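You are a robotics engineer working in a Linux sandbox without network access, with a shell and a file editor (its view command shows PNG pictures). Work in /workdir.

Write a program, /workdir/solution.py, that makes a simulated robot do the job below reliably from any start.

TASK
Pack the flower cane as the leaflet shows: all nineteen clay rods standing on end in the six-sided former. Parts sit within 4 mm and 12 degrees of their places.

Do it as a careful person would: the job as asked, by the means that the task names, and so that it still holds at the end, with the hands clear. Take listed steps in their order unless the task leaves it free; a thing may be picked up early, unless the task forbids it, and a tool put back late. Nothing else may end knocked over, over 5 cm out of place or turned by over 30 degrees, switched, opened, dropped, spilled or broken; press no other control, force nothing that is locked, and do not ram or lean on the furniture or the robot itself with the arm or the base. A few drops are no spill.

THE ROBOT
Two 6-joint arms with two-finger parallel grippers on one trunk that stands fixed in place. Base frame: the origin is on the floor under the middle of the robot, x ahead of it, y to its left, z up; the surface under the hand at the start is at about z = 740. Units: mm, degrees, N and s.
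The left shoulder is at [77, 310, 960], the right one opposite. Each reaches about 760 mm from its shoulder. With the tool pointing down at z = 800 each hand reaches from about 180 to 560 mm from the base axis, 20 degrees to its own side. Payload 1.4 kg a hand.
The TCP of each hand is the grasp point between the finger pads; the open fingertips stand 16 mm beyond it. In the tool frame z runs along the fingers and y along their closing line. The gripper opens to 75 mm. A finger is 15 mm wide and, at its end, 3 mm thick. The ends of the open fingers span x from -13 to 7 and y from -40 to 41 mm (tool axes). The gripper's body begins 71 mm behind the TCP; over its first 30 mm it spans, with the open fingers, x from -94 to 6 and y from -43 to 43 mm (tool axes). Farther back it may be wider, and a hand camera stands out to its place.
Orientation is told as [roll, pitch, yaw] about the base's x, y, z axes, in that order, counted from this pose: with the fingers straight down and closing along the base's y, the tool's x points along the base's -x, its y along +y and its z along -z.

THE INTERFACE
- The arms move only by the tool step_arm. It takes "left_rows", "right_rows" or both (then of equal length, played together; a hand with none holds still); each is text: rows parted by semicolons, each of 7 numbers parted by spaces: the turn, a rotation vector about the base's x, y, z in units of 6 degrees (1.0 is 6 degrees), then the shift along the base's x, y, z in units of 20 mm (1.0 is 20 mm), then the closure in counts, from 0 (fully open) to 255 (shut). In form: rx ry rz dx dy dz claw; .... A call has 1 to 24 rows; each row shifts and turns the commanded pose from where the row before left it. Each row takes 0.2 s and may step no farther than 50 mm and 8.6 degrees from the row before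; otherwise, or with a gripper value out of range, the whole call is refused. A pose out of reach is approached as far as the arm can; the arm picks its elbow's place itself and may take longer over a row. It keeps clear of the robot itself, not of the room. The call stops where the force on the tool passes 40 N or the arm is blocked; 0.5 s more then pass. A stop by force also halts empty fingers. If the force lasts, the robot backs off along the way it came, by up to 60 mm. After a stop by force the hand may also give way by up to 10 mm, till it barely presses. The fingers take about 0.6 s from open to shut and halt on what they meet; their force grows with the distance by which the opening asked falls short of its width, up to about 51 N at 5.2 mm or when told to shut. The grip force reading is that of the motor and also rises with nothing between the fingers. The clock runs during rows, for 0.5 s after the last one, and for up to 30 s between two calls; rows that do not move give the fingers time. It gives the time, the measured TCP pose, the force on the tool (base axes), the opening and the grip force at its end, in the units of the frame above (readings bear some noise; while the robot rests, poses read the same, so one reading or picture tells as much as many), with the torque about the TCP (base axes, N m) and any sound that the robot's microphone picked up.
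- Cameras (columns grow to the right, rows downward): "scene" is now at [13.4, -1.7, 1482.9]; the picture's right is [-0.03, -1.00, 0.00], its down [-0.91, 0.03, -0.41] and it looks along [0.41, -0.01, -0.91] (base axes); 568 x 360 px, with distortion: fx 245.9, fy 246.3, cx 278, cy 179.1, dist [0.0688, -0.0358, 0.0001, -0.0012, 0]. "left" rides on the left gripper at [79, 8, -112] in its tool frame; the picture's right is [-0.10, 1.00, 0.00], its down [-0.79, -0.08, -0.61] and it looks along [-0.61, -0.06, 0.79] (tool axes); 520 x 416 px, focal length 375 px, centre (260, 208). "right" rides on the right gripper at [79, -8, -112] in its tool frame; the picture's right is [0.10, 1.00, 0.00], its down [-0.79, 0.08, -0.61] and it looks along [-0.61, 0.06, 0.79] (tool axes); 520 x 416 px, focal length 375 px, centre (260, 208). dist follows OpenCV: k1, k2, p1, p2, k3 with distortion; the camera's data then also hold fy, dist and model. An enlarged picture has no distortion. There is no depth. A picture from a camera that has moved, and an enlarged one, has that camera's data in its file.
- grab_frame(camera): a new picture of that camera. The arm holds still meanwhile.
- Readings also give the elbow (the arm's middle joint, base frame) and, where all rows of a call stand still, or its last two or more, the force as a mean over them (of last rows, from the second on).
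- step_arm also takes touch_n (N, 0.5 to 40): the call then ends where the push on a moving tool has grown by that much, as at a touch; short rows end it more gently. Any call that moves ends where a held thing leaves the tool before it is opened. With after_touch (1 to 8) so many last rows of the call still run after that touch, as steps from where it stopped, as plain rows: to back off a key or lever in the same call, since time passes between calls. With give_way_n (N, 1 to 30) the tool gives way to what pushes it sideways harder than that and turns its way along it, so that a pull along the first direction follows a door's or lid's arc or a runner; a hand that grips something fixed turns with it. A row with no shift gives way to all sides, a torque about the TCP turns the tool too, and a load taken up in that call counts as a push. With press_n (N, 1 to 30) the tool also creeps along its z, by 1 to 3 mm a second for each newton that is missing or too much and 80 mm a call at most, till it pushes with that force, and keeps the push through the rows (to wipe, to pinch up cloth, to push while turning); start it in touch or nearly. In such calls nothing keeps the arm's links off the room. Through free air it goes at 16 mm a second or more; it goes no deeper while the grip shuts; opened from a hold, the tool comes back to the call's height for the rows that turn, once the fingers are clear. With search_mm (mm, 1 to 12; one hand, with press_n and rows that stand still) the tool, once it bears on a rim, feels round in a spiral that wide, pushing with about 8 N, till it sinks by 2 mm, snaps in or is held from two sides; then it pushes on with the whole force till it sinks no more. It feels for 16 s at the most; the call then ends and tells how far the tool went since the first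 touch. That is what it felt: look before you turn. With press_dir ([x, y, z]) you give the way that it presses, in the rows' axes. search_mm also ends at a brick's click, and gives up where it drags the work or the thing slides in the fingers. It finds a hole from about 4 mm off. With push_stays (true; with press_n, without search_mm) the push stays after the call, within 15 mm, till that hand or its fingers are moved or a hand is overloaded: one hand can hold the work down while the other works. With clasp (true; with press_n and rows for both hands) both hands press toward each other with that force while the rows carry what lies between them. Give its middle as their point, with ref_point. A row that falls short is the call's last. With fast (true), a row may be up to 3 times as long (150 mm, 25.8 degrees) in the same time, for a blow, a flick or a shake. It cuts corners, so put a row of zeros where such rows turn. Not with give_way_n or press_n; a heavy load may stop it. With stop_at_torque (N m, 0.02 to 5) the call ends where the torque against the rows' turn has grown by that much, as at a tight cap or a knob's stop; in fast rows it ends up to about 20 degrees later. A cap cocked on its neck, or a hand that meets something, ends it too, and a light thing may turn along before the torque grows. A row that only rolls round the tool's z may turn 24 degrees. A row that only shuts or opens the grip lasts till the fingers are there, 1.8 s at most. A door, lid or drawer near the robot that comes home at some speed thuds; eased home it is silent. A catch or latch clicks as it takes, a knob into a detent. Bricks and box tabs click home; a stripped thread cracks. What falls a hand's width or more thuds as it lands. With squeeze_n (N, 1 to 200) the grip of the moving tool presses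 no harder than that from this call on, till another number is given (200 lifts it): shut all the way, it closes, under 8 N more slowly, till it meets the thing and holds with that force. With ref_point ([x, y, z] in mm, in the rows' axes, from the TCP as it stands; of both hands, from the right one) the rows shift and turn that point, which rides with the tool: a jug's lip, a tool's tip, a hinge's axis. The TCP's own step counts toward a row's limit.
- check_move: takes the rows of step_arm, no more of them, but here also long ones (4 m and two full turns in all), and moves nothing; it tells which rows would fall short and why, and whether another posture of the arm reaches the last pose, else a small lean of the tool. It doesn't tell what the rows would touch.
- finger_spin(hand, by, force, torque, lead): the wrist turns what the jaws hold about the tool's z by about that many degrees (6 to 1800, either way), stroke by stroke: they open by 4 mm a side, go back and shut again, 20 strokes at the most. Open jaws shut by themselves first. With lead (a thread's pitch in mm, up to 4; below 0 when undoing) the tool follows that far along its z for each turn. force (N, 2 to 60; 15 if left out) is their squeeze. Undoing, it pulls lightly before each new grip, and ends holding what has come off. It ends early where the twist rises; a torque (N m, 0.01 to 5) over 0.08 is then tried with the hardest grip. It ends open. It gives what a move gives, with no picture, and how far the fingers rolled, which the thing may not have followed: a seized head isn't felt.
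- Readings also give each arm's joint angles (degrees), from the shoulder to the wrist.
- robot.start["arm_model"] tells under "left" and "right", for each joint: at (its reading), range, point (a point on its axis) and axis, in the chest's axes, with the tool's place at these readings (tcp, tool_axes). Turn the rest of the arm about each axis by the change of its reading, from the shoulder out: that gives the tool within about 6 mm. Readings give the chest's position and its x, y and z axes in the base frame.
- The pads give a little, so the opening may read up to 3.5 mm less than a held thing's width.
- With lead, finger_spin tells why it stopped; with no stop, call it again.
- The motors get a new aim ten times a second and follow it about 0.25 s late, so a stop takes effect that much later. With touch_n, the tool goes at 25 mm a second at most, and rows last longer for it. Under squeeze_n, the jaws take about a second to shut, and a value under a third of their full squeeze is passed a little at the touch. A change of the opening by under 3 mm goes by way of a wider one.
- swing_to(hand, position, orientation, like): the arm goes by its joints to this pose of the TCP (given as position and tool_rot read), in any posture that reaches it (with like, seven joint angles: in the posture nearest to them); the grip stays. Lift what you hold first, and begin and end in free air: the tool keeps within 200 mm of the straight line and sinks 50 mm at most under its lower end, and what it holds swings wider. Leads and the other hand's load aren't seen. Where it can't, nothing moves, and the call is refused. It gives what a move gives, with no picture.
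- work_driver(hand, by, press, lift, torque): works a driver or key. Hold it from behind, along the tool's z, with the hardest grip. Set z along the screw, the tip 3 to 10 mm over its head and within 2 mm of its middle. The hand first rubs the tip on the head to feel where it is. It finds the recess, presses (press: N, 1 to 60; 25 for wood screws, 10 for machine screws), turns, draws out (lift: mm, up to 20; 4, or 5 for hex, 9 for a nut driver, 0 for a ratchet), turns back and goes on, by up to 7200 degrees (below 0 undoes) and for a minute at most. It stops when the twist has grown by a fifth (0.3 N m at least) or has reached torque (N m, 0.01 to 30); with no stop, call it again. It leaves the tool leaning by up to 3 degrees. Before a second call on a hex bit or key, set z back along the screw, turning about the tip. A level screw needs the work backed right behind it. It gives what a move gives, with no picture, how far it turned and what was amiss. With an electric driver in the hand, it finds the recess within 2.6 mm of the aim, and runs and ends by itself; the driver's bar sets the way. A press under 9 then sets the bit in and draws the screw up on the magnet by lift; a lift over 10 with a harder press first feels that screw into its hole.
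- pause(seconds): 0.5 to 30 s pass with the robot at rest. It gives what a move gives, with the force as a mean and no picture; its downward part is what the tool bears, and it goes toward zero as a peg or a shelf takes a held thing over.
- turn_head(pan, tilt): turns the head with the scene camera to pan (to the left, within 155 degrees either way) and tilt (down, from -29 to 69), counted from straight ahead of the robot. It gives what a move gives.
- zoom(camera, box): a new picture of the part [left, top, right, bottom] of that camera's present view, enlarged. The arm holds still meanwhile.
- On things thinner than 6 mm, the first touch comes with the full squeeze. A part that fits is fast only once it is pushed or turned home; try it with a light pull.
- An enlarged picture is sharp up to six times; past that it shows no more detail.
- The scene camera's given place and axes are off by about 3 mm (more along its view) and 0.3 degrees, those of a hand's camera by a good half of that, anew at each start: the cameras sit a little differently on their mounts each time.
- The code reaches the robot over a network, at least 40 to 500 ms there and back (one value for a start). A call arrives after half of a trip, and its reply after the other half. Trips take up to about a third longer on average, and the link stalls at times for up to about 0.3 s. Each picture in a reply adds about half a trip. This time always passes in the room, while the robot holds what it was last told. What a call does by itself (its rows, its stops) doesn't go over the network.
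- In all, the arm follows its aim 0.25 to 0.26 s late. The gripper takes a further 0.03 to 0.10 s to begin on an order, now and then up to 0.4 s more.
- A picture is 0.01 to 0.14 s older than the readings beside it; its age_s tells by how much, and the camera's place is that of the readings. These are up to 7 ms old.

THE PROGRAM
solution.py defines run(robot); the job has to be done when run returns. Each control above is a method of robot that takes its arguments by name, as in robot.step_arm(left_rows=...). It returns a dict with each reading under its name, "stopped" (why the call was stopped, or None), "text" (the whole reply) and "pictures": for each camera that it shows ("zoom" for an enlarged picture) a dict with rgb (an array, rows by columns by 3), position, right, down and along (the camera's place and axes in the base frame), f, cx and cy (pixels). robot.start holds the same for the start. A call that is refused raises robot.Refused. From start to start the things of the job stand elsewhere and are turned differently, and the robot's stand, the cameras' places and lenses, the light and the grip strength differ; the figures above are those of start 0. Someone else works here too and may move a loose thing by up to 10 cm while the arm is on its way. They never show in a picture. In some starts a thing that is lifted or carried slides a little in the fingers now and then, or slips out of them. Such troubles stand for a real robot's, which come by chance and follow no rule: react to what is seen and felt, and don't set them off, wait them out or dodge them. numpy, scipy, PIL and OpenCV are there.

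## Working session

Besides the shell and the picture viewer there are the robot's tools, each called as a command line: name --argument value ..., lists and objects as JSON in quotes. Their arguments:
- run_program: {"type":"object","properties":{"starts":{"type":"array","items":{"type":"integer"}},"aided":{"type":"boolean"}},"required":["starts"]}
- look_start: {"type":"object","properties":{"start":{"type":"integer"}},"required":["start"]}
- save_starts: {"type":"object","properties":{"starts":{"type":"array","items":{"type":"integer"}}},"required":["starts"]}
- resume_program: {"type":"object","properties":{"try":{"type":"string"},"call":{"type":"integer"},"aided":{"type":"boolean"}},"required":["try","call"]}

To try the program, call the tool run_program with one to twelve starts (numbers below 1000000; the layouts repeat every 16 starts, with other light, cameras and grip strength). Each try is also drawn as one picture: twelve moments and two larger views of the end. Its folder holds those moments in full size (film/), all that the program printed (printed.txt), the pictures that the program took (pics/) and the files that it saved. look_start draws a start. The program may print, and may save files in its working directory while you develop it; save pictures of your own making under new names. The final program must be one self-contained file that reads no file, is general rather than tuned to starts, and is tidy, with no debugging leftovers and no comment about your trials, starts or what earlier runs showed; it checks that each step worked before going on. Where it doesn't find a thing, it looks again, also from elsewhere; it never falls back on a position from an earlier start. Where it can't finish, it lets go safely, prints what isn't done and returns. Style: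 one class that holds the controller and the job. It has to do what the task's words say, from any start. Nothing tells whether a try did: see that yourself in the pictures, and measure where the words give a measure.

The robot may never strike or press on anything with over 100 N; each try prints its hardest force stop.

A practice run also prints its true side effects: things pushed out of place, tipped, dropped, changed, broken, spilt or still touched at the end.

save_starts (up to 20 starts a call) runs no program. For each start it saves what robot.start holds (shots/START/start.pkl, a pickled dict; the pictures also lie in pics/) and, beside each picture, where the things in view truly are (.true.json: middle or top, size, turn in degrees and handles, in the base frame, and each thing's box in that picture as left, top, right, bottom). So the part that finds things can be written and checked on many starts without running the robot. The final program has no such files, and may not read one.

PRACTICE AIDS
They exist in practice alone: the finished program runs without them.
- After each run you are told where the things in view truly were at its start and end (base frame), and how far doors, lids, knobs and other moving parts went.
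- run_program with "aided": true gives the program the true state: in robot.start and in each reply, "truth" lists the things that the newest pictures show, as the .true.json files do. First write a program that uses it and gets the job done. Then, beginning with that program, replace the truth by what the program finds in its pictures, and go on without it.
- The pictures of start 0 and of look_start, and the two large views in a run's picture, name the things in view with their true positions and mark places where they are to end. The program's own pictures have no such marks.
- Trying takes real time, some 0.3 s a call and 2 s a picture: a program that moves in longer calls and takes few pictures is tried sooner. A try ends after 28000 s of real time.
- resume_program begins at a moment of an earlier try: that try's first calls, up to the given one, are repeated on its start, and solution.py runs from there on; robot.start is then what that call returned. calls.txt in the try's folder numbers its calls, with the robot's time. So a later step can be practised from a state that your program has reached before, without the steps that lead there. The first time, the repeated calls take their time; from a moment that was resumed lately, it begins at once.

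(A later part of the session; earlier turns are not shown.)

```bash
cd /workdir && cat src/c_kin.py
```

```text
# ---------------------------------------------------------------- arms

FINGERS_DOWN = np.diag([-1., 1., -1.])
WRIST_TO_TCP, TCP_TO_TIPS = np.array([44, 0, 166.3]), np.array([1, 0, 14.5])
UPPER_ARM, FOREARM, WRIST_LINK = np.array([0, 0, 264.]), np.array([245, 0, 60.]), np.array([0, 0, -74.])
JOINT_LIMITS = np.array([[-140, -88, -88, -178, -88, -118], [140, 118, 85, -2, 88, 118]])

# How far each joint stays behind its command when it goes up or down, and how much that scatters.
USUAL_LAG = np.array([[.3, 1.2, .7, .55, .6, .65], [-.35, -1.6, -.8, -.7, -.6, -.6]])
LAG_SCATTER = np.array([.07, .12, .2, .22, .1, .1])

# What the readings don't tell: joint zeros, sag, wind-up of the gears, the place of the arm's base and
# of its hand, and a remainder that holds only near the present posture.
ZERO, SAG, WINDUP, BASE, MOUNT, NEARBY = slice(0, 6), slice(6, 10), slice(10, 16), slice(16, 19), slice(19, 25), slice(25, 31)
USUAL_ERRORS = np.r_[np.zeros(10), .45, .08, .15, .1, .17, .1, np.zeros(15)]
ERROR_SPREAD = np.r_[1.2, 1.2, 1.5, 2, 2, 2.5, 1, 1, 3, 3, .15, .04, .08, .08, .08, .08, 9, 9, 3,
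                     3, 3, 3, 1.5, 1.5, 1.5, 1.5, 1.5, 1.5, .3, .3, .3]


def forward(arm, joints):
    """The TCP's pose at these joint angles, and the levers of the hand's weight about joints 2 to 5."""
    q = np.moveaxis(joints, -1, 0)
    R1 = spin(2, q[0])
    R2, R3, R4 = (R1 @ spin(1, a) for a in np.cumsum(q[1:4], 0))
    R = R4 @ spin(0, q[4]) @ spin(2, q[5]) @ FINGERS_DOWN
    p2 = arm.shoulder + 20 * R1[..., 0]
    p3 = p2 + R2 @ UPPER_ARM
    p4 = p3 + R3 @ FOREARM
    wrist = p4 + R4 @ WRIST_LINK
    mass = wrist + R @ [10., 0, 60]
    axles = ((R1[..., 1], p2), (R1[..., 1], p3), (R1[..., 1], p4), (R4[..., 0], wrist))
    levers = np.stack([np.cross(mass - point, axis)[..., 2] for axis, point in axles], -1)
    return pose(R, wrist + R @ WRIST_TO_TCP), levers / 400


def inverse(arm, T):
    """The joint angles for a pose of the TCP, and the elbow's bend, which is 0 out of reach."""
    w = T[..., :3, 3] - T[..., :3, :3] @ WRIST_TO_TCP - arm.shoulder
    swing = np.degrees(np.arctan2(w[..., 1], w[..., 0]))
    M = spin(2, -swing) @ T[..., :3, :3] @ FINGERS_DOWN
    pitch = np.arctan2(M[..., 0, 2], M[..., 2, 2])
    r = np.hypot(w[..., 0], w[..., 1]) - 20 - WRIST_LINK[2] * np.sin(pitch)
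    z = w[..., 2] - WRIST_LINK[2] * np.cos(pitch)
    a, b = UPPER_ARM[2], np.linalg.norm(FOREARM)
    bend = np.arccos(np.clip((r * r + z * z - a * a - b * b) / (2 * a * b), -1, 1))
    lean = np.arctan2(r, z) - np.arctan2(b * np.sin(bend), a + b * np.cos(bend))
    elbow = bend - math.atan2(FOREARM[0], FOREARM[2])
    rest = [lean, elbow, pitch - lean - elbow, -np.arcsin(np.clip(M[..., 1, 2], -1, 1)), np.arctan2(M[..., 1, 0], M[..., 1, 1])]
    return np.stack([swing, *np.degrees(rest)], -1), np.degrees(bend)


def sagging(arm, joints, errors):
    bent = np.zeros(np.broadcast_shapes(joints.shape, errors[..., ZERO].shape))
    bent[..., 1:5] = errors[..., SAG] * forward(arm, joints)[1]
    return errors[..., ZERO] + bent


def mounting(errors):
    return nudged(shift(*TCP_TO_TIPS), errors[..., MOUNT])


def displacement(errors):
    step = errors[..., NEARBY].copy()
    step[..., :3] += errors[..., BASE]
    return step


def link_angles(arm, errors=None):
    """Where the links stand: the motors are ahead of them by a share of the lag."""
    errors = arm.errors if errors is None else errors
    return arm.reading - errors[..., WINDUP] * (arm.command - arm.reading)


def hand_pose(arm, links=None, errors=None):
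    """The true pose of the hand, as far as it is known."""
    errors = arm.errors if errors is None else errors
    links = link_angles(arm, errors) if links is None else links
    return nudged(forward(arm, links + sagging(arm, links, errors))[0] @ mounting(errors), displacement(errors))


def tool_pose(arm, H):
    back = displacement(arm.errors)
    return pose(turned(-back[3:]) @ H[..., :3, :3], H[..., :3, 3] - back[:3]) @ invert(mounting(arm.errors))


def links_for(arm, H):
    true = inverse(arm, tool_pose(arm, H))[0]
    return true - sagging(arm, true - sagging(arm, true, arm.errors), arm.errors)


def strain(arm, H):
    """How awkward these hand poses are for the arm: infinite where it can't work at them."""
    joints, bend = inverse(arm, tool_pose(arm, H))
    joints = joints - arm.errors[ZERO]
    spare = np.minimum(joints - JOINT_LIMITS[0], JOINT_LIMITS[1] - joints).min(-1)
    cost = (np.maximum(50 - bend, 0) / 14) ** 2 + (np.maximum(14 - spare, 0) / 6) ** 2 + (joints[..., 4] / 60) ** 2
    return np.where((bend > 14) & (spare > 4), cost, np.inf)


def sensitivity(arm, T):
    """How a thing that the hand's camera sees at T would move with each of the arm's errors."""
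    relative = invert(hand_pose(arm)) @ T
    return difference(hand_pose(arm, errors=arm.errors + 1e-2 * np.eye(len(arm.errors))) @ relative, T).T / 1e-2


def doubt(arm, T):
    """The covariance of a pose that is measured with the hand's camera."""
    J = sensitivity(arm, T)
    return J @ arm.spread @ J.T


def hand_solids(arm, gap):
    """The hand's convex pieces, with how much more room than the fingertips each needs."""
    pieces = finger_corners(gap) + BODY + [carry(arm.camera, CAMERA)]
    return list(zip(pieces, (0, 0, 2, 2, 4, 4, 5, 5, 5)))


def clearance(solids, poses, points, ground):
    """The room between the hand, at each of these poses, and the points and the ground."""
    room = np.full(len(poses), 30.)
    local = carry(invert(poses), points)
    for corners, extra in solids:
        floor = ground if extra < 4 else TILE_Z + 3
        room = np.minimum(room, carry(poses, corners)[..., 2].min(1) - floor - extra + 1.5)
        i, j = np.nonzero(((local > corners.min(0) - 30) & (local < corners.max(0) + 30)).all(2))
        planes = faces(corners)
        np.minimum.at(room, i, (local[i, j] @ planes[:, :3].T + planes[:, 3]).max(1) - extra)
    return room


def level_pose(yaw, tilt, position):
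    """A hand whose fingers close level, across the yaw, and lean toward it by the tilt."""
    return pose(spin(2, yaw) @ spin(1, -np.asarray(tilt, float)) @ FINGERS_DOWN, position)


def lean_cost(H):
    """A hand that leans far sees less, above all when it leans away from its camera."""
    tilt = np.degrees(np.arcsin(np.clip(-H[..., 2, 0], -1, 1)))
    return (np.maximum(tilt - 10, 0) / 25) ** 2 + (np.maximum(-tilt, 0) / 22) ** 2


def grips_on(rod):
    """Every way to take a rod as it rests: the hand's poses in the rod's frame, with widths and costs."""
    body, T = RODS[rod.kind], rod.pose
    corners = carry(T, body.corners)
    low, top = corners[:, 2].min(), corners[:, 2].max()
    if stands(T):
        depth = 11. if rod.kind == "filler" else 9.
        ways = [(T[:3, :3] @ spin(2, angle)[:, 0], carry(T, np.array([x, y, 0])), cost) for angle, x, y, cost in body.grips]
    else:
        depth = top - low - (1. if rod.kind in ("filler", "leaf") else 2.5)
        ways = [(np.cross(UP, T[:3, 2]), T[:3, 3] + along * T[:3, 2], 0) for along in (-9, -4, 4, 9)]
        ways.append((T[:3, 2], T[:3, 3], 1))
    tilts = np.arange(-45, 56, 5)
    pad = np.insert(np.vstack([dotted(PAD * s + (1 - s) * PAD.mean(0), 1) for s in (1, .8, .6)]), 1, 0, axis=1)
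    pads = carry(level_pose(0, tilts, (0, 0, 0)), pad)
    lowest = pads[..., 2].min(1)
    used = pads[..., 2] < lowest[:, None] + min(depth, 10)
    ahead = (pads[..., 0] * used).sum(1) / used.sum(1)
    poses, widths, costs = [], [], []
    for (closing, middle, cost), sign in itertools.product(ways, (1, -1)):
        across = sign * unit(closing * [1, 1, 0])
        span, front = corners @ across, np.cross(across, UP)
        middle = (middle + across * ((span.max() + span.min()) / 2 - middle @ across)) * [1, 1, 0]
        tips = middle - np.outer(ahead, front) + np.outer(top - depth - lowest, UP)
        poses.append(invert(T) @ level_pose(math.degrees(math.atan2(front[1], front[0])), tilts, tips))
        widths += [np.ptp(span)] * len(tilts)
        costs += [cost] * len(tilts)
    return Record(poses=np.vstack(poses), widths=np.array(widths), costs=np.array(costs, float))
```

```bash
cd /workdir && sed -n 1,345p src/d_job.py
```

```text
# ---------------------------------------------------------------- the job

SQUEEZE = 6.
JAW_PLAY, RELEASE_PLAY = 15., 7.
STAGING_COST = 7.


def raised(T, by):
    return shift(z=by) @ T


class CanePacker:
    """Controls both arms and packs the cane. A step that goes wrong raises RuntimeError."""

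    def __init__(self, robot):
        self.robot = robot
        self.arms = [self.make_arm("left", 1), self.make_arm("right", -1)]
        self.scene_gains = colour_gains(robot.start["pictures"]["scene"])
        self.former = None
        self.cards, self.clutter, self.spots, self.loose = [], np.zeros((0, 3)), [], []
        self.slots = [Record(kind=kind, place=place, rod=None) for kind, place in slot_poses()]

    def make_arm(self, side, sign):
        start = self.robot.start
        arm = Record(side=side, sign=sign, shoulder=np.array([60., 300 * sign, 960]), claw=0, held=None,
                     errors=USUAL_ERRORS.copy(), spread=np.diag(ERROR_SPREAD ** 2), lag=USUAL_LAG.copy(),
                     gains=np.ones(3), parked=False, calibrated=False)
        self.read(arm, start)
        arm.command = arm.reading.copy()
        tips = forward(arm, arm.reading)[0] @ shift(*TCP_TO_TIPS)
        arm.camera = invert(tips) @ make_view(start["pictures"][side], arm.gains).pose
        return arm

    # ------------------------------------------------------------ moving

    @staticmethod
    def read(arm, reply):
        """Takes the joint angles from a reply, sharpened with its reading of the TCP."""
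        j, s = reply[arm.side + "_joint angles"], -arm.sign
        joints = np.array([s * j[0], j[1], j[3] - 90, j[4] - 90, s * (90 - j[5]), -s * j[6]])
        rotation = Rotation.from_euler("xyz", reply[arm.side + "_tool_rot"], degrees=True).as_matrix()
        told, reckoned = pose(rotation @ FINGERS_DOWN, reply[arm.side + "_position"]), forward(arm, joints)[0]
        weights = np.array([.5, .5, .5, 1, 1, 1])
        J = difference(forward(arm, joints + .01 * np.eye(6))[0], reckoned).T / .01 * weights[:, None]
        arm.reading = joints + np.linalg.solve(J.T @ J + np.eye(6), J.T @ (weights * difference(told, reckoned)))
        arm.gap = reply[arm.side + "_finger_gap"]

    def resync(self, arm):
        """Makes the robot's commanded pose a known one again: the pose at which the arm stands."""
        T = forward(arm, arm.reading)[0]
        angles = Rotation.from_matrix(T[:3, :3] @ FINGERS_DOWN).as_euler("xyz", degrees=True)
        arm.command = arm.reading.copy()
        try:
            self.read(arm, self.robot.swing_to(hand=arm.side, position=T[:3, 3].tolist(), orientation=angles.tolist()))
        except self.robot.Refused as refusal:
            print(f"The {arm.side} arm keeps its command: {refusal}")

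    def send(self, arm, commands, **options):
        """Plays joint commands as rows of step_arm."""
        for first in range(0, len(commands), 24):
            batch = np.vstack([arm.command, commands[first:first + 24]])
            tools = forward(arm, batch)[0]
            steps = difference(tools[1:], tools[:-1])
            rows = ";".join(" ".join(f"{v:.5f}" for v in (*step[3:] / 6, *step[:3] / 20)) + f" {arm.claw}" for step in steps)
            before = forward(arm, arm.reading)[0]
            reply = self.robot.step_arm(**{arm.side + "_rows": rows}, **options)
            self.read(arm, reply)
            self.time = reply["time"]  #D
            arm.command, arm.parked = batch[-1], False
            self.forget(arm, difference(forward(arm, arm.reading)[0], before))
            if reply["stopped"] or np.abs(arm.command - arm.reading).max() > 6:
                self.log("STOP", reply["stopped"], arm.command - arm.reading, reply[arm.side + "_force"], reply["text"][-300:])  #D
                self.resync(arm)
                raise RuntimeError(f"the {arm.side} arm stopped: {reply['stopped'] or 'it fell short'}")

    @staticmethod
    def forget(arm, step):
        """What was learnt about one posture fades as the hand leaves it."""
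        keep = np.ones(len(arm.errors))
        keep[NEARBY] = math.exp(-.01 - np.linalg.norm(step[:3]) / 300 - np.linalg.norm(step[3:]) / 50)
        arm.errors = arm.errors * keep
        arm.spread = arm.spread * np.outer(keep, keep) + np.diag((1 - keep ** 2) * ERROR_SPREAD ** 2)

    @staticmethod
    def route(arm, waypoints, stride):
        """Link angles, one set a row, from where the arm is through the waypoints."""
        path = [link_angles(arm)]
        for goal in waypoints:
            tools = forward(arm, np.linspace(path[-1], goal, 9))[0]
            steps = difference(tools[1:], tools[:-1])
            size = max(np.linalg.norm(steps[:, :3], axis=1).max() / stride, np.linalg.norm(steps[:, 3:], axis=1).max() / 6.5)
            path += list(np.linspace(path[-1], goal, math.ceil(8 * size) + 2)[1:])

    def move(self, arm, waypoints, stride=34., free=True):
        """Goes through link angles. Each joint is commanded ahead of its goal by its lag, which is
        learnt anew where the arm is free of contact."""
        path = self.route(arm, waypoints, stride)
        path = np.vstack([path[:-1], path[-2] + np.outer((.45, .8, 1), path[-1] - path[-2])])
        gain = 1 + arm.errors[WINDUP]
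        way, ways = np.zeros(6), []
        for step in np.diff(path, axis=0):
            way = np.where(np.abs(step) > 1e-3, np.sign(step), way)
            ways.append(way)
        way = np.where(np.abs(path[-1] - path[0]) + np.ptp(path, axis=0) > .02, way, 0)
        idle = .6 * (arm.command - path[0])
        leads = np.array([np.select([w * np.abs(way) > 0, w * np.abs(way) < 0], arm.lag * gain, idle) for w in ways])
        commands = np.vstack([path[0] + .8 * leads[0] + .2 * idle, path[1:] + leads])
        commands = np.clip(commands, JOINT_LIMITS[0] + .3, JOINT_LIMITS[1] - .3)
        self.send(arm, np.vstack([commands, commands[-1]]))
        self.moves.append((arm.side, path[-1] - path[0], way, arm.lag.copy(), arm.command - arm.reading, path[-1] - link_angles(arm), free, path[-1]))  #D
        if free:
            arm.lag += .5 * (arm.command - arm.reading - arm.lag) * [way > 0, way < 0]
            arm.lag = USUAL_LAG * np.clip(arm.lag / USUAL_LAG, .2, 2.2)

    def reach(self, arm, *goals, **options):
        """Moves the hand through these poses."""
        goals = np.array(goals)
        if inverse(arm, tool_pose(arm, goals))[1].min() < 5:
            raise RuntimeError(f"the {arm.side} arm can't reach there")
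        self.move(arm, links_for(arm, goals), **options)

    def settle(self, arm, goal, frame, bounds, tries=5, free=True):
        """Corrects the hand's pose until a frame that rides with it (given as it lies at the goal) is
        within bounds along and about its own axes. Only the joints that help are moved. Gives the
        largest error that is left, as a share of its bound."""
        ride, scale = invert(goal) @ frame, both(frame[:3, :3]).T / np.array(bounds)[:, None]
        subsets = np.array(list(itertools.product((0, 1), repeat=6))[1:])
        for turn in range(tries + 1):
            links = link_angles(arm)
            here = hand_pose(arm) @ ride
            error = scale @ difference(frame, here)
            if np.abs(error).max() <= 1 or turn == tries:
                break
            J = scale @ difference(hand_pose(arm, links + .01 * np.eye(6)) @ ride, here).T / .01
            noise = ((J * LAG_SCATTER) ** 2).sum(0)
            parts = J * subsets[:, None]
            gram = np.swapaxes(parts, 1, 2) @ parts + np.diag(.05 * noise / LAG_SCATTER + 1e-6)
            steps = np.linalg.solve(gram, (error @ parts)[..., None])[..., 0]
            reversing = steps * (arm.command - arm.reading) < 0
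            cost = ((error - steps @ J.T) ** 2).sum(1) + (subsets * (1 + reversing)) @ noise
            self.move(arm, [links + steps[cost.argmin()]], stride=8, free=free)
        self.log("  settle", turn, error * bounds)  #D
        return np.abs(error).max()

    def jaws(self, arm, gap):
        """Opens the fingers to this gap, or shuts them gently at 0."""
        arm.claw = int(np.clip(round(255 * (1 - gap / 75)), 0, 255))
        self.send(arm, np.tile(arm.command, (3, 1)), squeeze_n=SQUEEZE)

    def obstacles(self, without=None):
        """Points on everything that stands on the table."""
        points = [self.clutter] + [carry(rod.pose, RODS[rod.kind].skin)
                                   for rod in self.rods() if rod is not without]
        if self.former is not None:
            points.append(carry(self.former, FORMER.skin))
        return np.vstack(points)

    def travel(self, arm, goal, gap=None):
        """Takes the hand, with what it holds, to a pose by the lowest way that is clear."""
        for other in self.arms:
            if other is not arm:
                self.park(other)
        self.cross(arm, goal, gap)

    def cross(self, arm, goal, gap=None):
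        if gap is not None:
            arm.claw = int(np.clip(round(255 * (1 - gap / 75)), 0, 255))
        solids, points = hand_solids(arm, max(arm.gap, gap or 0)), self.obstacles()
        if arm.held:
            solids.append((carry(arm.held.pose, RODS[arm.held.kind].corners), 0))
        ends, end, found = np.array([hand_pose(arm), goal]), links_for(arm, goal), []
        inward = unit((arm.shoulder - ends[:, :3, 3]) * [1, 1, 0])
        at_ends = clearance(solids, ends, points, TILE_Z)
        for rise, pull in ((0, 0), (20, 0), (40, 10), (70, 30), (40, 70), (110, 70), (90, 140), (160, 160)):
            vias = pose(None, rise * UP + pull * inward) @ ends
            usable = np.isfinite(strain(arm, vias)) & (rise > 0)
            waypoints = [*links_for(arm, vias)[usable], end]
            poses = hand_pose(arm, self.route(arm, waypoints, 20))
            need = np.minimum(at_ends[:, None] - 2 + .3 * apart(ends[:, None], poses), 16).min(0)
            found.append(((clearance(solids, poses, points, TILE_Z) - need).min(), waypoints))
            if found[-1][0] >= 0:
                break
        self.log("  travel", len(found), round(max(f[0] for f in found), 1), at_ends)  #D
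        self.move(arm, max(found, key=lambda f: f[0])[1])

    def park(self, arm):
        if not arm.parked:
            self.cross(arm, level_pose(40 * arm.sign, 0, (170, 520 * arm.sign, 985)))
            arm.parked = True

    # ------------------------------------------------------------ seeing

    def rods(self):
        return self.loose + [slot.rod for slot in self.slots if slot.rod]

    def look(self, arm, around=None):
        """A picture from the hand, enlarged round these points of the base frame if any are given."""
        camera = hand_pose(arm) @ arm.camera
        if around is None:
            picture = self.robot.grab_frame(camera=arm.side)["pictures"][arm.side]
        else:
            wide = make_view(self.robot.start["pictures"][arm.side], arm.gains)
            spots = np.clip(pixels(wide, carry(invert(camera), around)), 0, wide.size)
            half = wide.size * np.clip((np.ptp(spots, axis=0) / wide.size).max(), .28, .95) / 2
            middle = np.clip((spots.min(0) + spots.max(0)) / 2, half, wide.size - half)
            frame = np.r_[middle - half, middle + half].astype(int).tolist()
            picture = self.robot.zoom(camera=arm.side, box=frame)["pictures"]["zoom"]
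        view = make_view(picture, arm.gains)
        view.pose, view.picture = camera, picture
        for corners in finger_corners(arm.gap) + BODY[:1]:
            block(view, carry(invert(arm.camera), corners))
        return view

    @staticmethod
    def learn(arm, view, seen, truth, information):
        """Updates the arm's errors from a thing that was seen at one pose and truly is at another."""
        relative, before = invert(hand_pose(arm)) @ seen, arm.errors
        noise = np.linalg.inv(information) + np.linalg.inv(firmness(.12, .06))
        for _ in range(3):
            seen = hand_pose(arm) @ relative
            J = sensitivity(arm, seen)
            K = arm.spread @ J.T @ np.linalg.inv(J @ arm.spread @ J.T + noise)
            arm.errors = before + K @ (difference(truth, seen) + J @ (arm.errors - before))
        arm.spread = arm.spread - K @ J @ arm.spread
        view.pose = hand_pose(arm) @ arm.camera
        return hand_pose(arm) @ relative

    def survey(self):
        """Finds the former, the leaflets and the loose rods with the head's camera."""
        for arm in self.arms:
            self.park(arm)
        self.robot.turn_head(pan=0, tilt=57)
        picture = self.robot.grab_frame(camera="scene")["pictures"]["scene"]
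        self.scene_gains = colour_gains(picture)
        whole, parts = make_view(picture, self.scene_gains), []
        for x, y in itertools.product((570, 320), (0, 390, -390)):
            half = whole.size / 6
            middle = np.clip(shows(whole, (x, y, TILE_Z + HALF)), half, whole.size - half)
            frame = np.r_[middle - half, middle + half].astype(int).tolist()
            parts.append(make_view(self.robot.zoom(camera="scene", box=frame)["pictures"]["zoom"], self.scene_gains))
        if self.former is None:
            contrast, T = spot_former(whole)
            view = min(parts, key=lambda part: np.abs(shows(part, T[:3, 3]) / part.size - .5).max())
            fit = track(view, FORMER, T, firmness([8, 8, .05], [.05, .05, 5]), (6, 4, 3, 2))
            if contrast < .35 or fit.support < .3:
                raise RuntimeError("the former isn't in view")
            self.former = pose(spin(2, heading(fit.pose)), (*fit.pose[:2, 3], FLOOR_Z))
            self.cards = spot_leaflets(whole)
            self.clutter = clutter_points(whole, self.cards)
        self.loose = []
        for kind in KINDS:
            wanted = sum(slot.kind == kind and not slot.rod for slot in self.slots)
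            found = [f for view in parts for f in spot_rods(view, kind, self.off_limits(view))] if wanted else []
            chosen = []
            for fit, T in sorted(found, key=lambda f: -f[0]):
                if fit > .3 and len(chosen) < wanted and all(apart(T, rod.pose) > 14 for rod in chosen):
                    chosen.append(Record(kind=kind, pose=T, sure=False))
            self.loose += chosen
        self.spots = level_spots(whole, self.former)
        self.log("survey", self.former[:2, 3], heading(self.former), len(self.loose), len(self.spots), [(r.kind, r.pose[:3, 3]) for r in self.loose if not stands(r.pose)])  #D

    def off_limits(self, view):
        """Where clay colours in a picture don't show loose rods: on the leaflets and in the former."""
        mask = np.zeros_like(view.covered)
        for card in self.cards:
            paint(mask, shows(view, np.vstack([.93 * card[:2] + .07 * card[2:], card[2:]])))
        if any(slot.rod for slot in self.slots):
            paint(mask, shows(view, carry(self.former, prism(regular(56, 6), 10, 2 * HALF))))
        return mask

    def calibrate(self, arm):
        """Learns where the fingertips are in the hand's picture, and the arm's errors from views of the former."""
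        self.travel(arm, level_pose(-25 * arm.sign, 0, (290, 170 * arm.sign, 880)), 75)
        arm.gains = colour_gains(self.look(arm).picture)
        for step in range(4):
            view = self.look(arm)
            view.blockers, fingers, hand = [], fingers_shape(arm.gap), hand_pose(arm)
            fit = track(view, fingers, hand, firmness(4, .15), (9, 6, 4, 3, 2, 2))
            self.log("fingers", fit.support, (invert(hand) @ fit.pose)[:3, 3])  #D
            self.draw(view, fingers, fit.pose)  #D
            if fit.support > .7:
                arm.camera = invert(pose(hand[:3, :3], fit.pose[:3, 3])) @ view.pose
                break
            self.cross(arm, level_pose(-25 * arm.sign, 0, (250 + 40 * step, 40 * step * arm.sign, 880)))
        else:
            raise RuntimeError(f"the {arm.side} fingertips can't be made out")
        middle = self.former[:3, 3]
        bearing = math.degrees(math.atan2(*(middle - arm.shoulder)[1::-1]))
        solids, points, seen = hand_solids(arm, 75), self.obstacles(), 0
        for yaw in (0, 55, -55, 25, -25):
            tilts, backs = (a.ravel() for a in np.meshgrid(np.arange(0, 46, 5), np.arange(0, 300, 15)))
            poses = level_pose(bearing + yaw, tilts, middle + 85 * UP)
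            poses[:, :3, 3] -= (poses[:, :3, :3] @ [-.4, 0, .92]) * backs[:, None]
            poses[:, :2, 3] -= (poses[:, :2, :3] @ [-.4, 0, .92]) * 70
            cost = strain(arm, poses) + backs / 40 + ((tilts - 20) / 20) ** 2
            cost[clearance(solids, poses, points, TILE_Z) < 25] = np.inf
            if np.isfinite(cost.min()):
                self.travel(arm, poses[cost.argmin()])
                seen += self.sight_former(arm, self.look(arm))
            if seen == 3:
                break
        if not seen:
            raise RuntimeError(f"the {arm.side} hand doesn't find the former")
        arm.calibrated = True
        self.log("calibrated", arm.side, arm.errors)  #D

    def sight_former(self, arm, view):
        """Fixes the hand's pose from the former and the rods in it. Tells whether they were made out."""
        packed = [(RODS[slot.rod.kind], invert(self.former) @ slot.rod.pose) for slot in self.slots if slot.rod]
        thing = joined([(FORMER, np.eye(4))] + packed)
        others = [planes @ invert(rod.pose) for rod in self.loose if apart(rod.pose, self.former) < 170
                  for planes in RODS[rod.kind].solids]
        spread = doubt(arm, self.former)
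        prior = np.linalg.inv(6 * spread + np.linalg.inv(firmness(1, .3)))
        scale = view.focal[0] / np.linalg.norm(view.pose[:3, 3] - self.former[:3, 3])
        reach = 3 * scale * math.sqrt(np.trace(spread[:3, :3]))
        fits = []
        for attempt in range(3):
            if attempt == 0 and reach > 8:
                continue
            start = lock_on(view, thing, self.former, round(min(reach + 10, 60) * attempt)) if attempt else self.former
            fits.append(track(view, thing, start, prior, (7, 5, 3, 2, 2), others, self.former))
            if fits[-1].support > .6:
                break
        fit = max(fits, key=lambda f: f.support)
        self.log("  former", len(fits), round(reach), round(fit.support, 2), fit.count, difference(fit.pose, self.former))  #D
        self.draw(view, thing, fit.pose, others)  #D
        if fit.support < .4 or fit.count < 35:
            return False
        self.learn(arm, view, fit.pose, self.former, fit.information + prior)
        return True

    def fit_resting(self, view, kind, guesses, reach, others, evidence=None):
        """The best fit of a resting rod from among the guesses, or None."""
        ranked = match_outlines(view, clay_patch(view, kind) if evidence is None else evidence, kind, guesses, reach)
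        tried, fits = [], []
        for area, share, T in ranked:
            if len(tried) == 6 or area < .85 * ranked[0][0] or share < .2:
                break
            if any(np.linalg.norm(turn_of(T[:3, :3] @ other[:3, :3].T)) < 22 for other in tried):
                continue
            tried.append(T)
```

```bash
cd /workdir && sed -n 346,700p src/d_job.py; cat src/z_dev.py
```

```text
            fit = track(view, RODS[kind], T, firmness(6, [1, 1, 1 if kind == "centre" and stands(T) else 10]), (7, 5, 3, 2, 2), others)
            fit.pose = pose(spin(2, heading(fit.pose @ invert(T))) @ T[:3, :3], fit.pose[:3, 3])
            fit.score = fit.support + area / ranked[0][0] + (.6 * pale_end(view, fit.pose) if kind == "petal" and stands(T) else 0)
            fit.share = share
            fits.append(fit)
        self.log("  fits", kind, [(round(f.support, 2), round(f.share, 2), round(f.score, 2), round(heading(f.pose)) if stands(f.pose) else "ly") for f in fits])  #D
        best = max(fits, key=lambda f: f.score, default=None)
        if best: self.draw(view, RODS[kind], best.pose, others)  #D
        return best if best and best.support > .45 and best.count > 20 else None

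    def solids_near(self, T, without=None):
        solids = [planes @ invert(self.former) for planes in FORMER.solids] if apart(T, self.former) < 130 else []
        return solids + [planes @ invert(rod.pose) for rod in self.rods()
                         if rod is not without and apart(rod.pose, T) < 90 for planes in RODS[rod.kind].solids]

    def sight_rod(self, arm, rod):
        """Measures a loose rod with the hand's camera."""
        view, T = self.look(arm), rod.pose
        reach = min(7 + 2.5 * math.sqrt(np.trace(doubt(arm, T)[:2, :2])), 26)
        ground = carry(T, RODS[rod.kind].corners)[:, 2].min()
        guesses = [T] if rod.sure else rest_poses(rod.kind, *T[:2, 3], ground, not stands(T))
        fit = self.fit_resting(view, rod.kind, guesses, reach, self.solids_near(T, rod))
        if not fit:
            raise RuntimeError(f"the {rod.kind} rod isn't where it was")
        self.log("  rod", round(reach), difference(fit.pose, T))  #D
        rod.pose = fit.pose
        if not rod.sure:
            rod.pose = self.learn(arm, view, fit.pose, pose(fit.pose[:3, :3], T[:3, 3]), firmness([3, 3, 3], 50))
        rod.sure = True

    def sight_held(self, arm, firm):
        """Measures how the rod sits in the fingers."""
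        rod, hand = arm.held, hand_pose(arm)
        body, T = RODS[rod.kind], hand @ rod.pose
        view = self.look(arm, carry(T, 1.35 * body.corners))
        axes = both(hand[:3, :3])
        prior = axes @ firmness([4, 1, 4], [1.5, 8, 2.5 if firm else 8]) @ axes.T
        fits = []
        for swings, twists in (((0,), (0,)), (range(-40, 41, 8), range(-30, 31, 15))):
            guesses = [hand @ pose(spin(1, a)) @ rod.pose @ pose(spin(2, b)) for a in swings for b in twists]
            for _, _, guess in match_outlines(view, clay_patch(view, rod.kind), rod.kind, guesses, 9)[:4]:
                fits.append(track(view, body, guess, prior, (12, 8, 5, 3, 2), anchor=pose(guess[:3, :3], T[:3, 3])))
            if max(fit.support for fit in fits) > .7:
                break
        fit = max(fits, key=lambda f: f.support)
        self.log("  held", len(fits), round(fit.support, 2), fit.count, difference(invert(hand) @ fit.pose, rod.pose), "gap", arm.gap)  #D
        self.draw(view, body, fit.pose)  #D
        if fit.support < .4:
            raise RuntimeError(f"the {rod.kind} rod can't be made out in the fingers")
        rod.pose = invert(hand) @ fit.pose

    def check_held(self, arm, view):
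        """Tells whether the rod still sits in the fingers as it did, and masks it in the picture."""
        rod = arm.held
        T = hand_pose(arm) @ rod.pose
        fit = track(view, RODS[rod.kind], T, firmness(1.5, 2), (5, 3, 2), self.solids_near(T))
        step = np.linalg.norm(pixels(view, carry(invert(view.pose) @ fit.pose, RODS[rod.kind].corners))
                              - pixels(view, carry(invert(view.pose) @ T, RODS[rod.kind].corners)), axis=1).max()
        self.log("  still held", round(fit.support, 2), fit.count, round(step, 1), difference(fit.pose, T))  #D
        return fit.support > .4 and step < 2.5

    def sight_all(self, arm):
        """Fixes the poses of the hand and of the rod that it holds over the former."""
        view = self.look(arm)
        if not self.check_held(arm, view):
            self.sight_held(arm, False)
        block(view, carry(invert(arm.camera) @ arm.held.pose, RODS[arm.held.kind].corners))
        return self.sight_former(arm, view)

    # ------------------------------------------------------------ planning

    def open_slots(self):
        """The slots that may be filled next. Petals go round the ring, so that only the last is tight."""
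        empty = [slot for slot in self.slots if not slot.rod]
        empty = [slot for slot in empty if slot.kind == empty[0].kind]
        placed = [slot.place for slot in self.slots if slot.rod and slot.kind == "petal"]
        if empty and empty[0].kind == "petal" and placed:
            return [slot for slot in empty if any(apart(slot.place, other) < 25 for other in placed)]
        return empty

    def grip_costs(self, arm, poses, widths, play, without, ground, costs):
        """Adds the cost of tight room to the costs of hand poses."""
        costs = costs.copy()
        points = self.obstacles(without)
        for width in np.unique(widths.round()):
            k = np.flatnonzero(np.isfinite(costs) & (widths.round() == width))
            if len(k):
                near = points[np.linalg.norm(points[:, :2] - poses[k[0], :2, 3], axis=1) < 290]
                room = np.minimum(*(clearance(hand_solids(arm, gap), poses[k], near, ground) for gap in (width, width + play)))
                costs[k] += np.where(room > 1, (np.maximum(5 - room, 0) / 3) ** 2, np.inf)
        return costs

    def pick_costs(self, arm, rod, grips):
        poses = rod.pose @ grips.poses
        costs = np.maximum(strain(arm, poses), strain(arm, raised(poses, 45))) + grips.costs + .5 * lean_cost(poses)
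        ground = carry(rod.pose, RODS[rod.kind].corners)[:, 2].min()
        return self.grip_costs(arm, poses, grips.widths, JAW_PLAY, rod, ground, costs)

    def slot_costs(self, arm, slot, grips, drops):
        """For each grip: the cost of filling the slot with it, the rod's pose there, and how far it falls."""
        turns = np.arange(0, 360, 15) if slot.kind == "centre" else np.zeros(1)
        places = self.former @ slot.place @ pose(spin(2, turns))
        poses = places[:, None] @ grips.poses
        costs = np.maximum(strain(arm, raised(poses, 5)), strain(arm, raised(poses, 50))) + lean_cost(poses)
        best, each = costs.argmin(0), np.arange(len(grips.poses))
        poses, costs = poses[best, each], costs[best, each] + grips.costs
        costs = np.array([self.grip_costs(arm, raised(poses, drop), grips.widths, RELEASE_PLAY, None, FLOOR_Z, costs)
                          + drop / 6 for drop in drops])
        return costs.min(0), places[best], np.array(drops)[costs.argmin(0)]

    def staging(self, rod, slot):
        """Poses at which a rod could be put down on the way to its slot, and what is left to do from each."""
        others = [other.pose for other in self.loose if other is not rod]
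        spots = [s for s in self.spots if all(np.linalg.norm(s[:2] - T[:2, 3]) > 65 for T in others)]
        places = np.array([resting(rod.kind, None, yaw, *s) for s in spots for yaw in range(0, 360, 30)]).reshape(-1, 4, 4)
        grips = grips_on(Record(kind=rod.kind, pose=np.eye(4)))
        left = 30 + np.abs(places[:, 1, 3] - self.former[1, 3]) / 20
        for arm in self.arms:
            costs = self.slot_costs(arm, slot, grips, (3, 13))[0]
            k = [i for i in np.argsort(costs)[:40] if np.isfinite(costs[i])]
            if k:
                poses = places[:, None] @ grips.poses[k]
                left = np.minimum(left, (strain(arm, poses) + .5 * lean_cost(poses) + costs[k]).min(1))
        return np.vstack([places, places @ END_OVER_END]), np.r_[left, left] + STAGING_COST

    def best_staging(self, arm, rod, grips, costs, places, left):
        """The cheapest (cost, grip's index, pose) for putting a rod down."""
        k = np.array([i for i in np.argsort(costs)[:120] if np.isfinite(costs[i])], int)
        if not len(k) or not len(places):
            return np.inf, None, None
        poses = places[:, None] @ grips.poses[k]
        total = (strain(arm, poses) + .3 * lean_cost(poses) + costs[k] + left[:, None]
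                 + apart(places, hand_pose(arm) if arm.held else rod.pose)[:, None] / 400)
        for corners, extra in hand_solids(arm, 30)[-3::2]:
            lowest = (poses[..., 2, :3] @ corners.T).min(-1) + poses[..., 2, 3]
            total[lowest < TILE_Z + 3 + extra] = np.inf
        total[poses[..., 2, 2] > -.4] = np.inf
        i, j = np.unravel_index(np.argsort(total, axis=None)[:240], total.shape)
        total = self.grip_costs(arm, poses[i, j], grips.widths[k[j]], JAW_PLAY, rod, TABLE_Z, total[i, j])
        best = total.argmin()
        return total[best], k[j[best]], places[i[best]]

    def plan(self, slot, rods):
        """The cheapest way to bring one of the rods nearer to the slot."""
        plans, picks = [], []
        upright = grips_on(Record(kind=slot.kind, pose=np.eye(4)))
        for arm in self.arms:
            there = self.slot_costs(arm, slot, upright, (3, 13))[0]
            for rod in rods:
                grips = grips_on(rod)
                costs = self.pick_costs(arm, rod, grips) + .5 * arm.parked
                picks.append((arm, rod, grips, costs))
                if stands(rod.pose):
                    k = (costs + there).argmin()
                    plans.append(Record(cost=costs[k] + there[k], arm=arm, rod=rod, grip=grips.poses[k], width=grips.widths[k], direct=True))
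        if min((p.cost for p in plans), default=np.inf) > STAGING_COST + 3:
            for arm, rod, grips, costs in sorted(picks, key=lambda p: p[3].min())[:3]:
                cost, k, _ = self.best_staging(arm, rod, grips, costs, *self.staging(rod, slot))
                if np.isfinite(cost):
                    plans.append(Record(cost=cost, arm=arm, rod=rod, grip=grips.poses[k], width=grips.widths[k], direct=False))
        best = min(plans, key=lambda p: p.cost, default=None)
        if best is None or not np.isfinite(best.cost):
            raise RuntimeError(f"no {slot.kind} rod can be taken")
        self.log("plan", slot.kind, round(heading(slot.place)), best.arm.side, best.rod.pose[:3, 3], "cost %.1f width %.1f" % (best.cost, best.width), best.direct, "tilt %.0f" % np.degrees(np.arcsin(-(best.rod.pose @ best.grip)[2, 0])))  #D
        return best

    def next_slot(self):
        """The hardest of the open slots, since each rod that is placed leaves less room."""
        slots = self.open_slots()
        grips = grips_on(Record(kind=slots[0].kind, pose=np.eye(4)))
        return max(slots, key=lambda slot: min(self.slot_costs(arm, slot, grips, (3, 13))[0].min() for arm in self.arms))

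    def way_in(self, slot, place):
        """Where the rod goes down with the most room, how much room that is, and where it is then seated."""
        back = invert(self.former)
        others = [(s.kind, back @ s.rod.pose) for s in self.slots if s.rod and apart(s.rod.pose, place) < 60]
        offsets = np.stack(np.meshgrid(np.arange(-7, 3.1, .2), np.arange(-5, 5.1, .2)), -1).reshape(-1, 2)
        room, far = room_around(slot.kind, back @ place, others, offsets), np.linalg.norm(offsets, axis=1)
        entry = (np.minimum(room, 2.4) - .12 * far).argmax()
        seat = entry
        if slot.kind != "centre":
            miss = np.linalg.norm((offsets - [1.4, 0]) * [1, 1.5], axis=1)
            seat = (miss + 6 * np.maximum(-.15 - room, 0)).argmin()
        return place @ shift(*offsets[entry]), room[entry], place @ shift(*offsets[seat])

    # ------------------------------------------------------------ handling

    def take(self, slot, plan):
        """Looks at the planned rod from above and picks it up. Gives the arm that holds it."""
        rod = plan.rod
        for _ in range(5):
            arm = plan.arm
            if not arm.calibrated:
                self.calibrate(arm)
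            goal = rod.pose @ plan.grip
            top = carry(rod.pose, RODS[rod.kind].corners)[:, 2].max()
            above = max(top, TILE_Z + 2 * HALF - 12) - carry(goal, FINGER[0])[:, 2].min()
            hover = raised(goal, above + 10 + 2 * math.sqrt(doubt(arm, goal)[2, 2]))
            self.travel(arm, hover, plan.width + JAW_PLAY)
            self.sight_rod(arm, rod)
            plan = self.plan(slot, [rod])
            goal = rod.pose @ plan.grip
            step = difference(goal, hand_pose(arm))
            if plan.arm is arm and np.linalg.norm(step[:2]) < 12 and np.linalg.norm(step[3:]) < 14 and arm.gap > plan.width + 10:
                break
        else:
            raise RuntimeError(f"the {rod.kind} rod can't be approached")
        level = pose(spin(2, math.degrees(math.atan2(-goal[0, 1], goal[1, 1]))), goal[:3, 3])
        self.reach(arm, raised(goal, above + 5), stride=12)
        self.settle(arm, raised(goal, above + 5), raised(level, above + 5), (2, 2, 3, 2, 2, 2), 2)
        self.reach(arm, goal, stride=8)
        self.settle(arm, goal, level, (1.2, .9, 1, 1.2, 1.5, 1.5), 3)
        seat = invert(hand_pose(arm)) @ rod.pose
        self.jaws(arm, 0)
        self.log("  grip", arm.gap, round(plan.width, 1))  #D
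        if not plan.width - 6 < arm.gap < plan.width + 4:
            raise RuntimeError(f"the fingers didn't close on the {rod.kind} rod")
        self.loose = [other for other in self.loose if other is not rod]
        planned = invert(plan.grip)
        planned[[0, 2], 3] = seat[[0, 2], 3]
        arm.held = Record(kind=rod.kind, pose=planned, width=plan.width)
        self.reach(arm, raised(goal, 20), raised(goal, 45), stride=15)
        self.sight_held(arm, True)
        return arm, plan.direct

    def let_go(self, arm, play):
        """Opens the fingers and lifts them clear. Gives the rod as it should now rest."""
        hand, rod = hand_pose(arm), arm.held
        arm.held = None
        self.jaws(arm, rod.width + play)
        self.reach(arm, raised(hand, 14), raised(hand, 32), stride=12)
        T = hand @ rod.pose
        T = T @ END_OVER_END if T[2, 2] < 0 else T
        return Record(kind=rod.kind, pose=pose(spin(2, heading(T)), T[:3, 3]), sure=False)

    def held_grip(self, arm):
        return Record(poses=invert(arm.held.pose)[None], widths=np.array([arm.held.width]), costs=np.zeros(1))

    def set_down(self, arm, slot):
        """Stands the held rod on the table, turned so that it can be taken on to its slot."""
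        cost, _, place = self.best_staging(arm, arm.held, self.held_grip(arm), np.zeros(1), *self.staging(arm.held, slot))
        if not np.isfinite(cost):
            raise RuntimeError(f"there is nowhere to stand the {slot.kind} rod")
        self.log("set down", place[:3, 3], round(cost, 1))  #D
        self.travel(arm, raised(place, 45) @ invert(arm.held.pose))
        if not self.check_held(arm, self.look(arm)):
            self.sight_held(arm, False)
        goal = place @ invert(arm.held.pose)
        self.reach(arm, raised(goal, 8), stride=12)
        self.settle(arm, raised(goal, 8), raised(place, 8), (4, 4, 2, 1.5, 1.5, 5), 2)
        self.reach(arm, raised(goal, -2), stride=4, free=False)
        rod = self.let_go(arm, JAW_PLAY)
        rod.pose[2, 3] = place[2, 3]
        self.loose.append(rod)
        return rod

    def insert(self, arm, slot):
        """Lowers the held rod where its slot has room, seats it outward and lets it go."""
        def aim(T, height):
            return raised(T, height) @ invert(arm.held.pose), raised(T, height - HALF)

        def survey_slot():
            costs, places, drops = self.slot_costs(arm, slot, self.held_grip(arm), np.arange(2.5, 17))
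            return costs[0], places[0], drops[0]

        cost, place, drop = survey_slot()
        if not np.isfinite(cost):
            return False
        entry, room, seat = self.way_in(slot, place)
        self.log("insert cost %.1f drop %.1f room %.1f" % (cost, drop, room), (invert(place) @ entry)[:2, 3], (invert(place) @ seat)[:2, 3])  #D
        over, slack = 2 * HALF + 5, float(np.clip(.55 * room, .45, 1.2))
        self.travel(arm, aim(entry, over + 8)[0])
        for _ in range(4):
            if not self.sight_all(arm):
                raise RuntimeError("the former can't be made out")
            step = difference(aim(entry, over)[0], hand_pose(arm))
            self.reach(arm, aim(entry, over)[0], stride=8)
            self.settle(arm, *aim(entry, over), (slack, slack, 2, .8, .8, 1))
            if np.linalg.norm(step[:2]) < 2.5 * room and np.linalg.norm(step[3:]) < 3:
                break
        drop = survey_slot()[2]
        for height in (over - 9, drop + 6) if room < 1.8 else (drop + 6,):
            self.reach(arm, aim(entry, height)[0], stride=5, free=room > 1)
            self.settle(arm, *aim(entry, height), (slack, slack, 3, 1, 1, 1.2), 2, free=room > 1)
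        self.sight_all(arm)
        drop = survey_slot()[2]
        self.reach(arm, aim(seat, drop)[0], stride=4, free=False)
        bounds = (.6, .35, 1.2, .8, .8, .7) if slot.kind == "filler" else (.6, .6, 1.2, 1.2, 1.2, 1.2)
        self.settle(arm, *aim(seat, drop), bounds, 6 if slot.kind == "filler" else 2, free=slot.kind == "filler")
        if slot.kind == "filler":
            self.sight_all(arm)
            self.settle(arm, *aim(seat, drop), bounds, 5)
        self.log("  release", difference(invert(place) @ hand_pose(arm) @ arm.held.pose, np.eye(4)))  #D
        slot.rod = self.let_go(arm, RELEASE_PLAY)
        slot.rod.pose[2, 3] = FLOOR_Z + HALF
        self.inspect(arm, slot)
        return True

    def inspect(self, arm, slot):
        """Measures the rods in the former."""
        view = self.look(arm, carry(self.former, prism(regular(50, 6), 15, 2 * HALF)))
        rod, slot.rod = slot.rod, None
        self.loose.append(rod)
        self.sight_former(arm, view)
        self.loose.pop()
        slot.rod = rod
        for s in self.slots:
            if s.rod:
                fit = track(view, RODS[s.kind], s.rod.pose, firmness([2, 2, 1], [1, 1, 5]), (8, 5, 3, 2), self.solids_near(s.rod.pose, s.rod))
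                if s is slot: self.draw(view, RODS[s.kind], fit.pose, self.solids_near(s.rod.pose, s.rod))  #D
                if s is slot or np.abs(difference(fit.pose, s.rod.pose)[:2]).max() > .5 or (fit.count and fit.support < .4): self.log("  placed" if s is slot else "   other", s.kind, round(heading(s.place)), round(fit.support, 2), fit.count, difference(invert(self.former @ s.place) @ fit.pose, np.eye(4)))  #D
                if fit.support > .4 and fit.count > 25:
                    s.rod.pose = pose(spin(2, heading(fit.pose)), (*fit.pose[:2, 3], FLOOR_Z + HALF))

    def fill(self, slot):
        """Brings a rod to the slot, by way of the table where one grip won't do."""
        rods = [rod for rod in self.loose if rod.kind == slot.kind]
        for _ in range(4):
            arm, direct = self.take(slot, self.plan(slot, rods))
            if direct and self.insert(arm, slot):
                return
            rods = [self.set_down(arm, slot)]
        raise RuntimeError(f"the {slot.kind} rod can't be brought to its place")

    def run(self):
        for arm in self.arms:
            self.resync(arm)
        self.survey()
        while self.open_slots():
            self.fill(self.next_slot())
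        for arm in self.arms:
            self.park(arm)


def run(robot):
    CanePacker(robot).run()


import pickle, time, traceback, os
np.set_printoptions(precision=2, suppress=True, linewidth=220)


class Recorder:
    def __init__(s, robot):
        s._r = robot; s.start = robot.start; s.Refused = robot.Refused; s.calls = []
    def __getattr__(s, name):
        def call(**k):
            r = getattr(s._r, name)(**k)
            s.calls.append((name, k, {a: ({c: {x: y for x, y in p.items() if x != 'rgb'} for c, p in b.items()} if a == 'pictures' else b) for a, b in r.items()}))
            return r
        return call


class Dev(CanePacker):
    moves = []; time = 0; drawn = 0
    def log(s, *a):
        print('%d %.0f' % (len(s.robot.calls), s.time), *[round(float(x), 2) if isinstance(x, float) else x for x in a], flush=True)
    def draw(s, view, thing, T, others=()):
        Tc = invert(view.pose) @ T
        m = visible_marks(view, thing, Tc, [p @ view.pose for p in others])
        im = np.uint8(255 * (view.image / 255) ** .8)
        if len(m):
            sp, ac = projected(view, m, Tc); o, t = find_edges(view, m, sp, ac, 2)
            for p, a, b in zip(sp, o, t): cv2.circle(im, np.int32(p + .5), 1, (0, 255, 0) if abs(a) < .9 and b > 0 else (255, 0, 0), -1)
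        os.makedirs('dbg', exist_ok=True); s.drawn += 1
        cv2.imwrite('dbg_%04d_%d.jpg' % (len(s.robot.calls), s.drawn), im[..., ::-1])
    def open_slots(s):
        if sum(x.rod is not None for x in s.slots) >= LIMIT: return []
        return super().open_slots()
    def snapshot(s):
        s.snaps.append((len(s.robot.calls), pickle.dumps({k: v for k, v in s.__dict__.items() if k not in ('robot', 'snaps')})))
    def look(s, *a, **k):
        s.snapshot(); return super().look(*a, **k)


def run(robot):
    t0 = time.time(); rec = Recorder(robot); job = Dev(rec); job.snaps = []
    try:
        job.run()
    except Exception:
        traceback.print_exc(file=__import__('sys').stdout)
    pickle.dump((robot.start, rec.calls, job.moves, job.snaps), open('log.pkl', 'wb'))
    print('wall %.0f cpu %.0f' % (time.time() - t0, time.process_time()))
```

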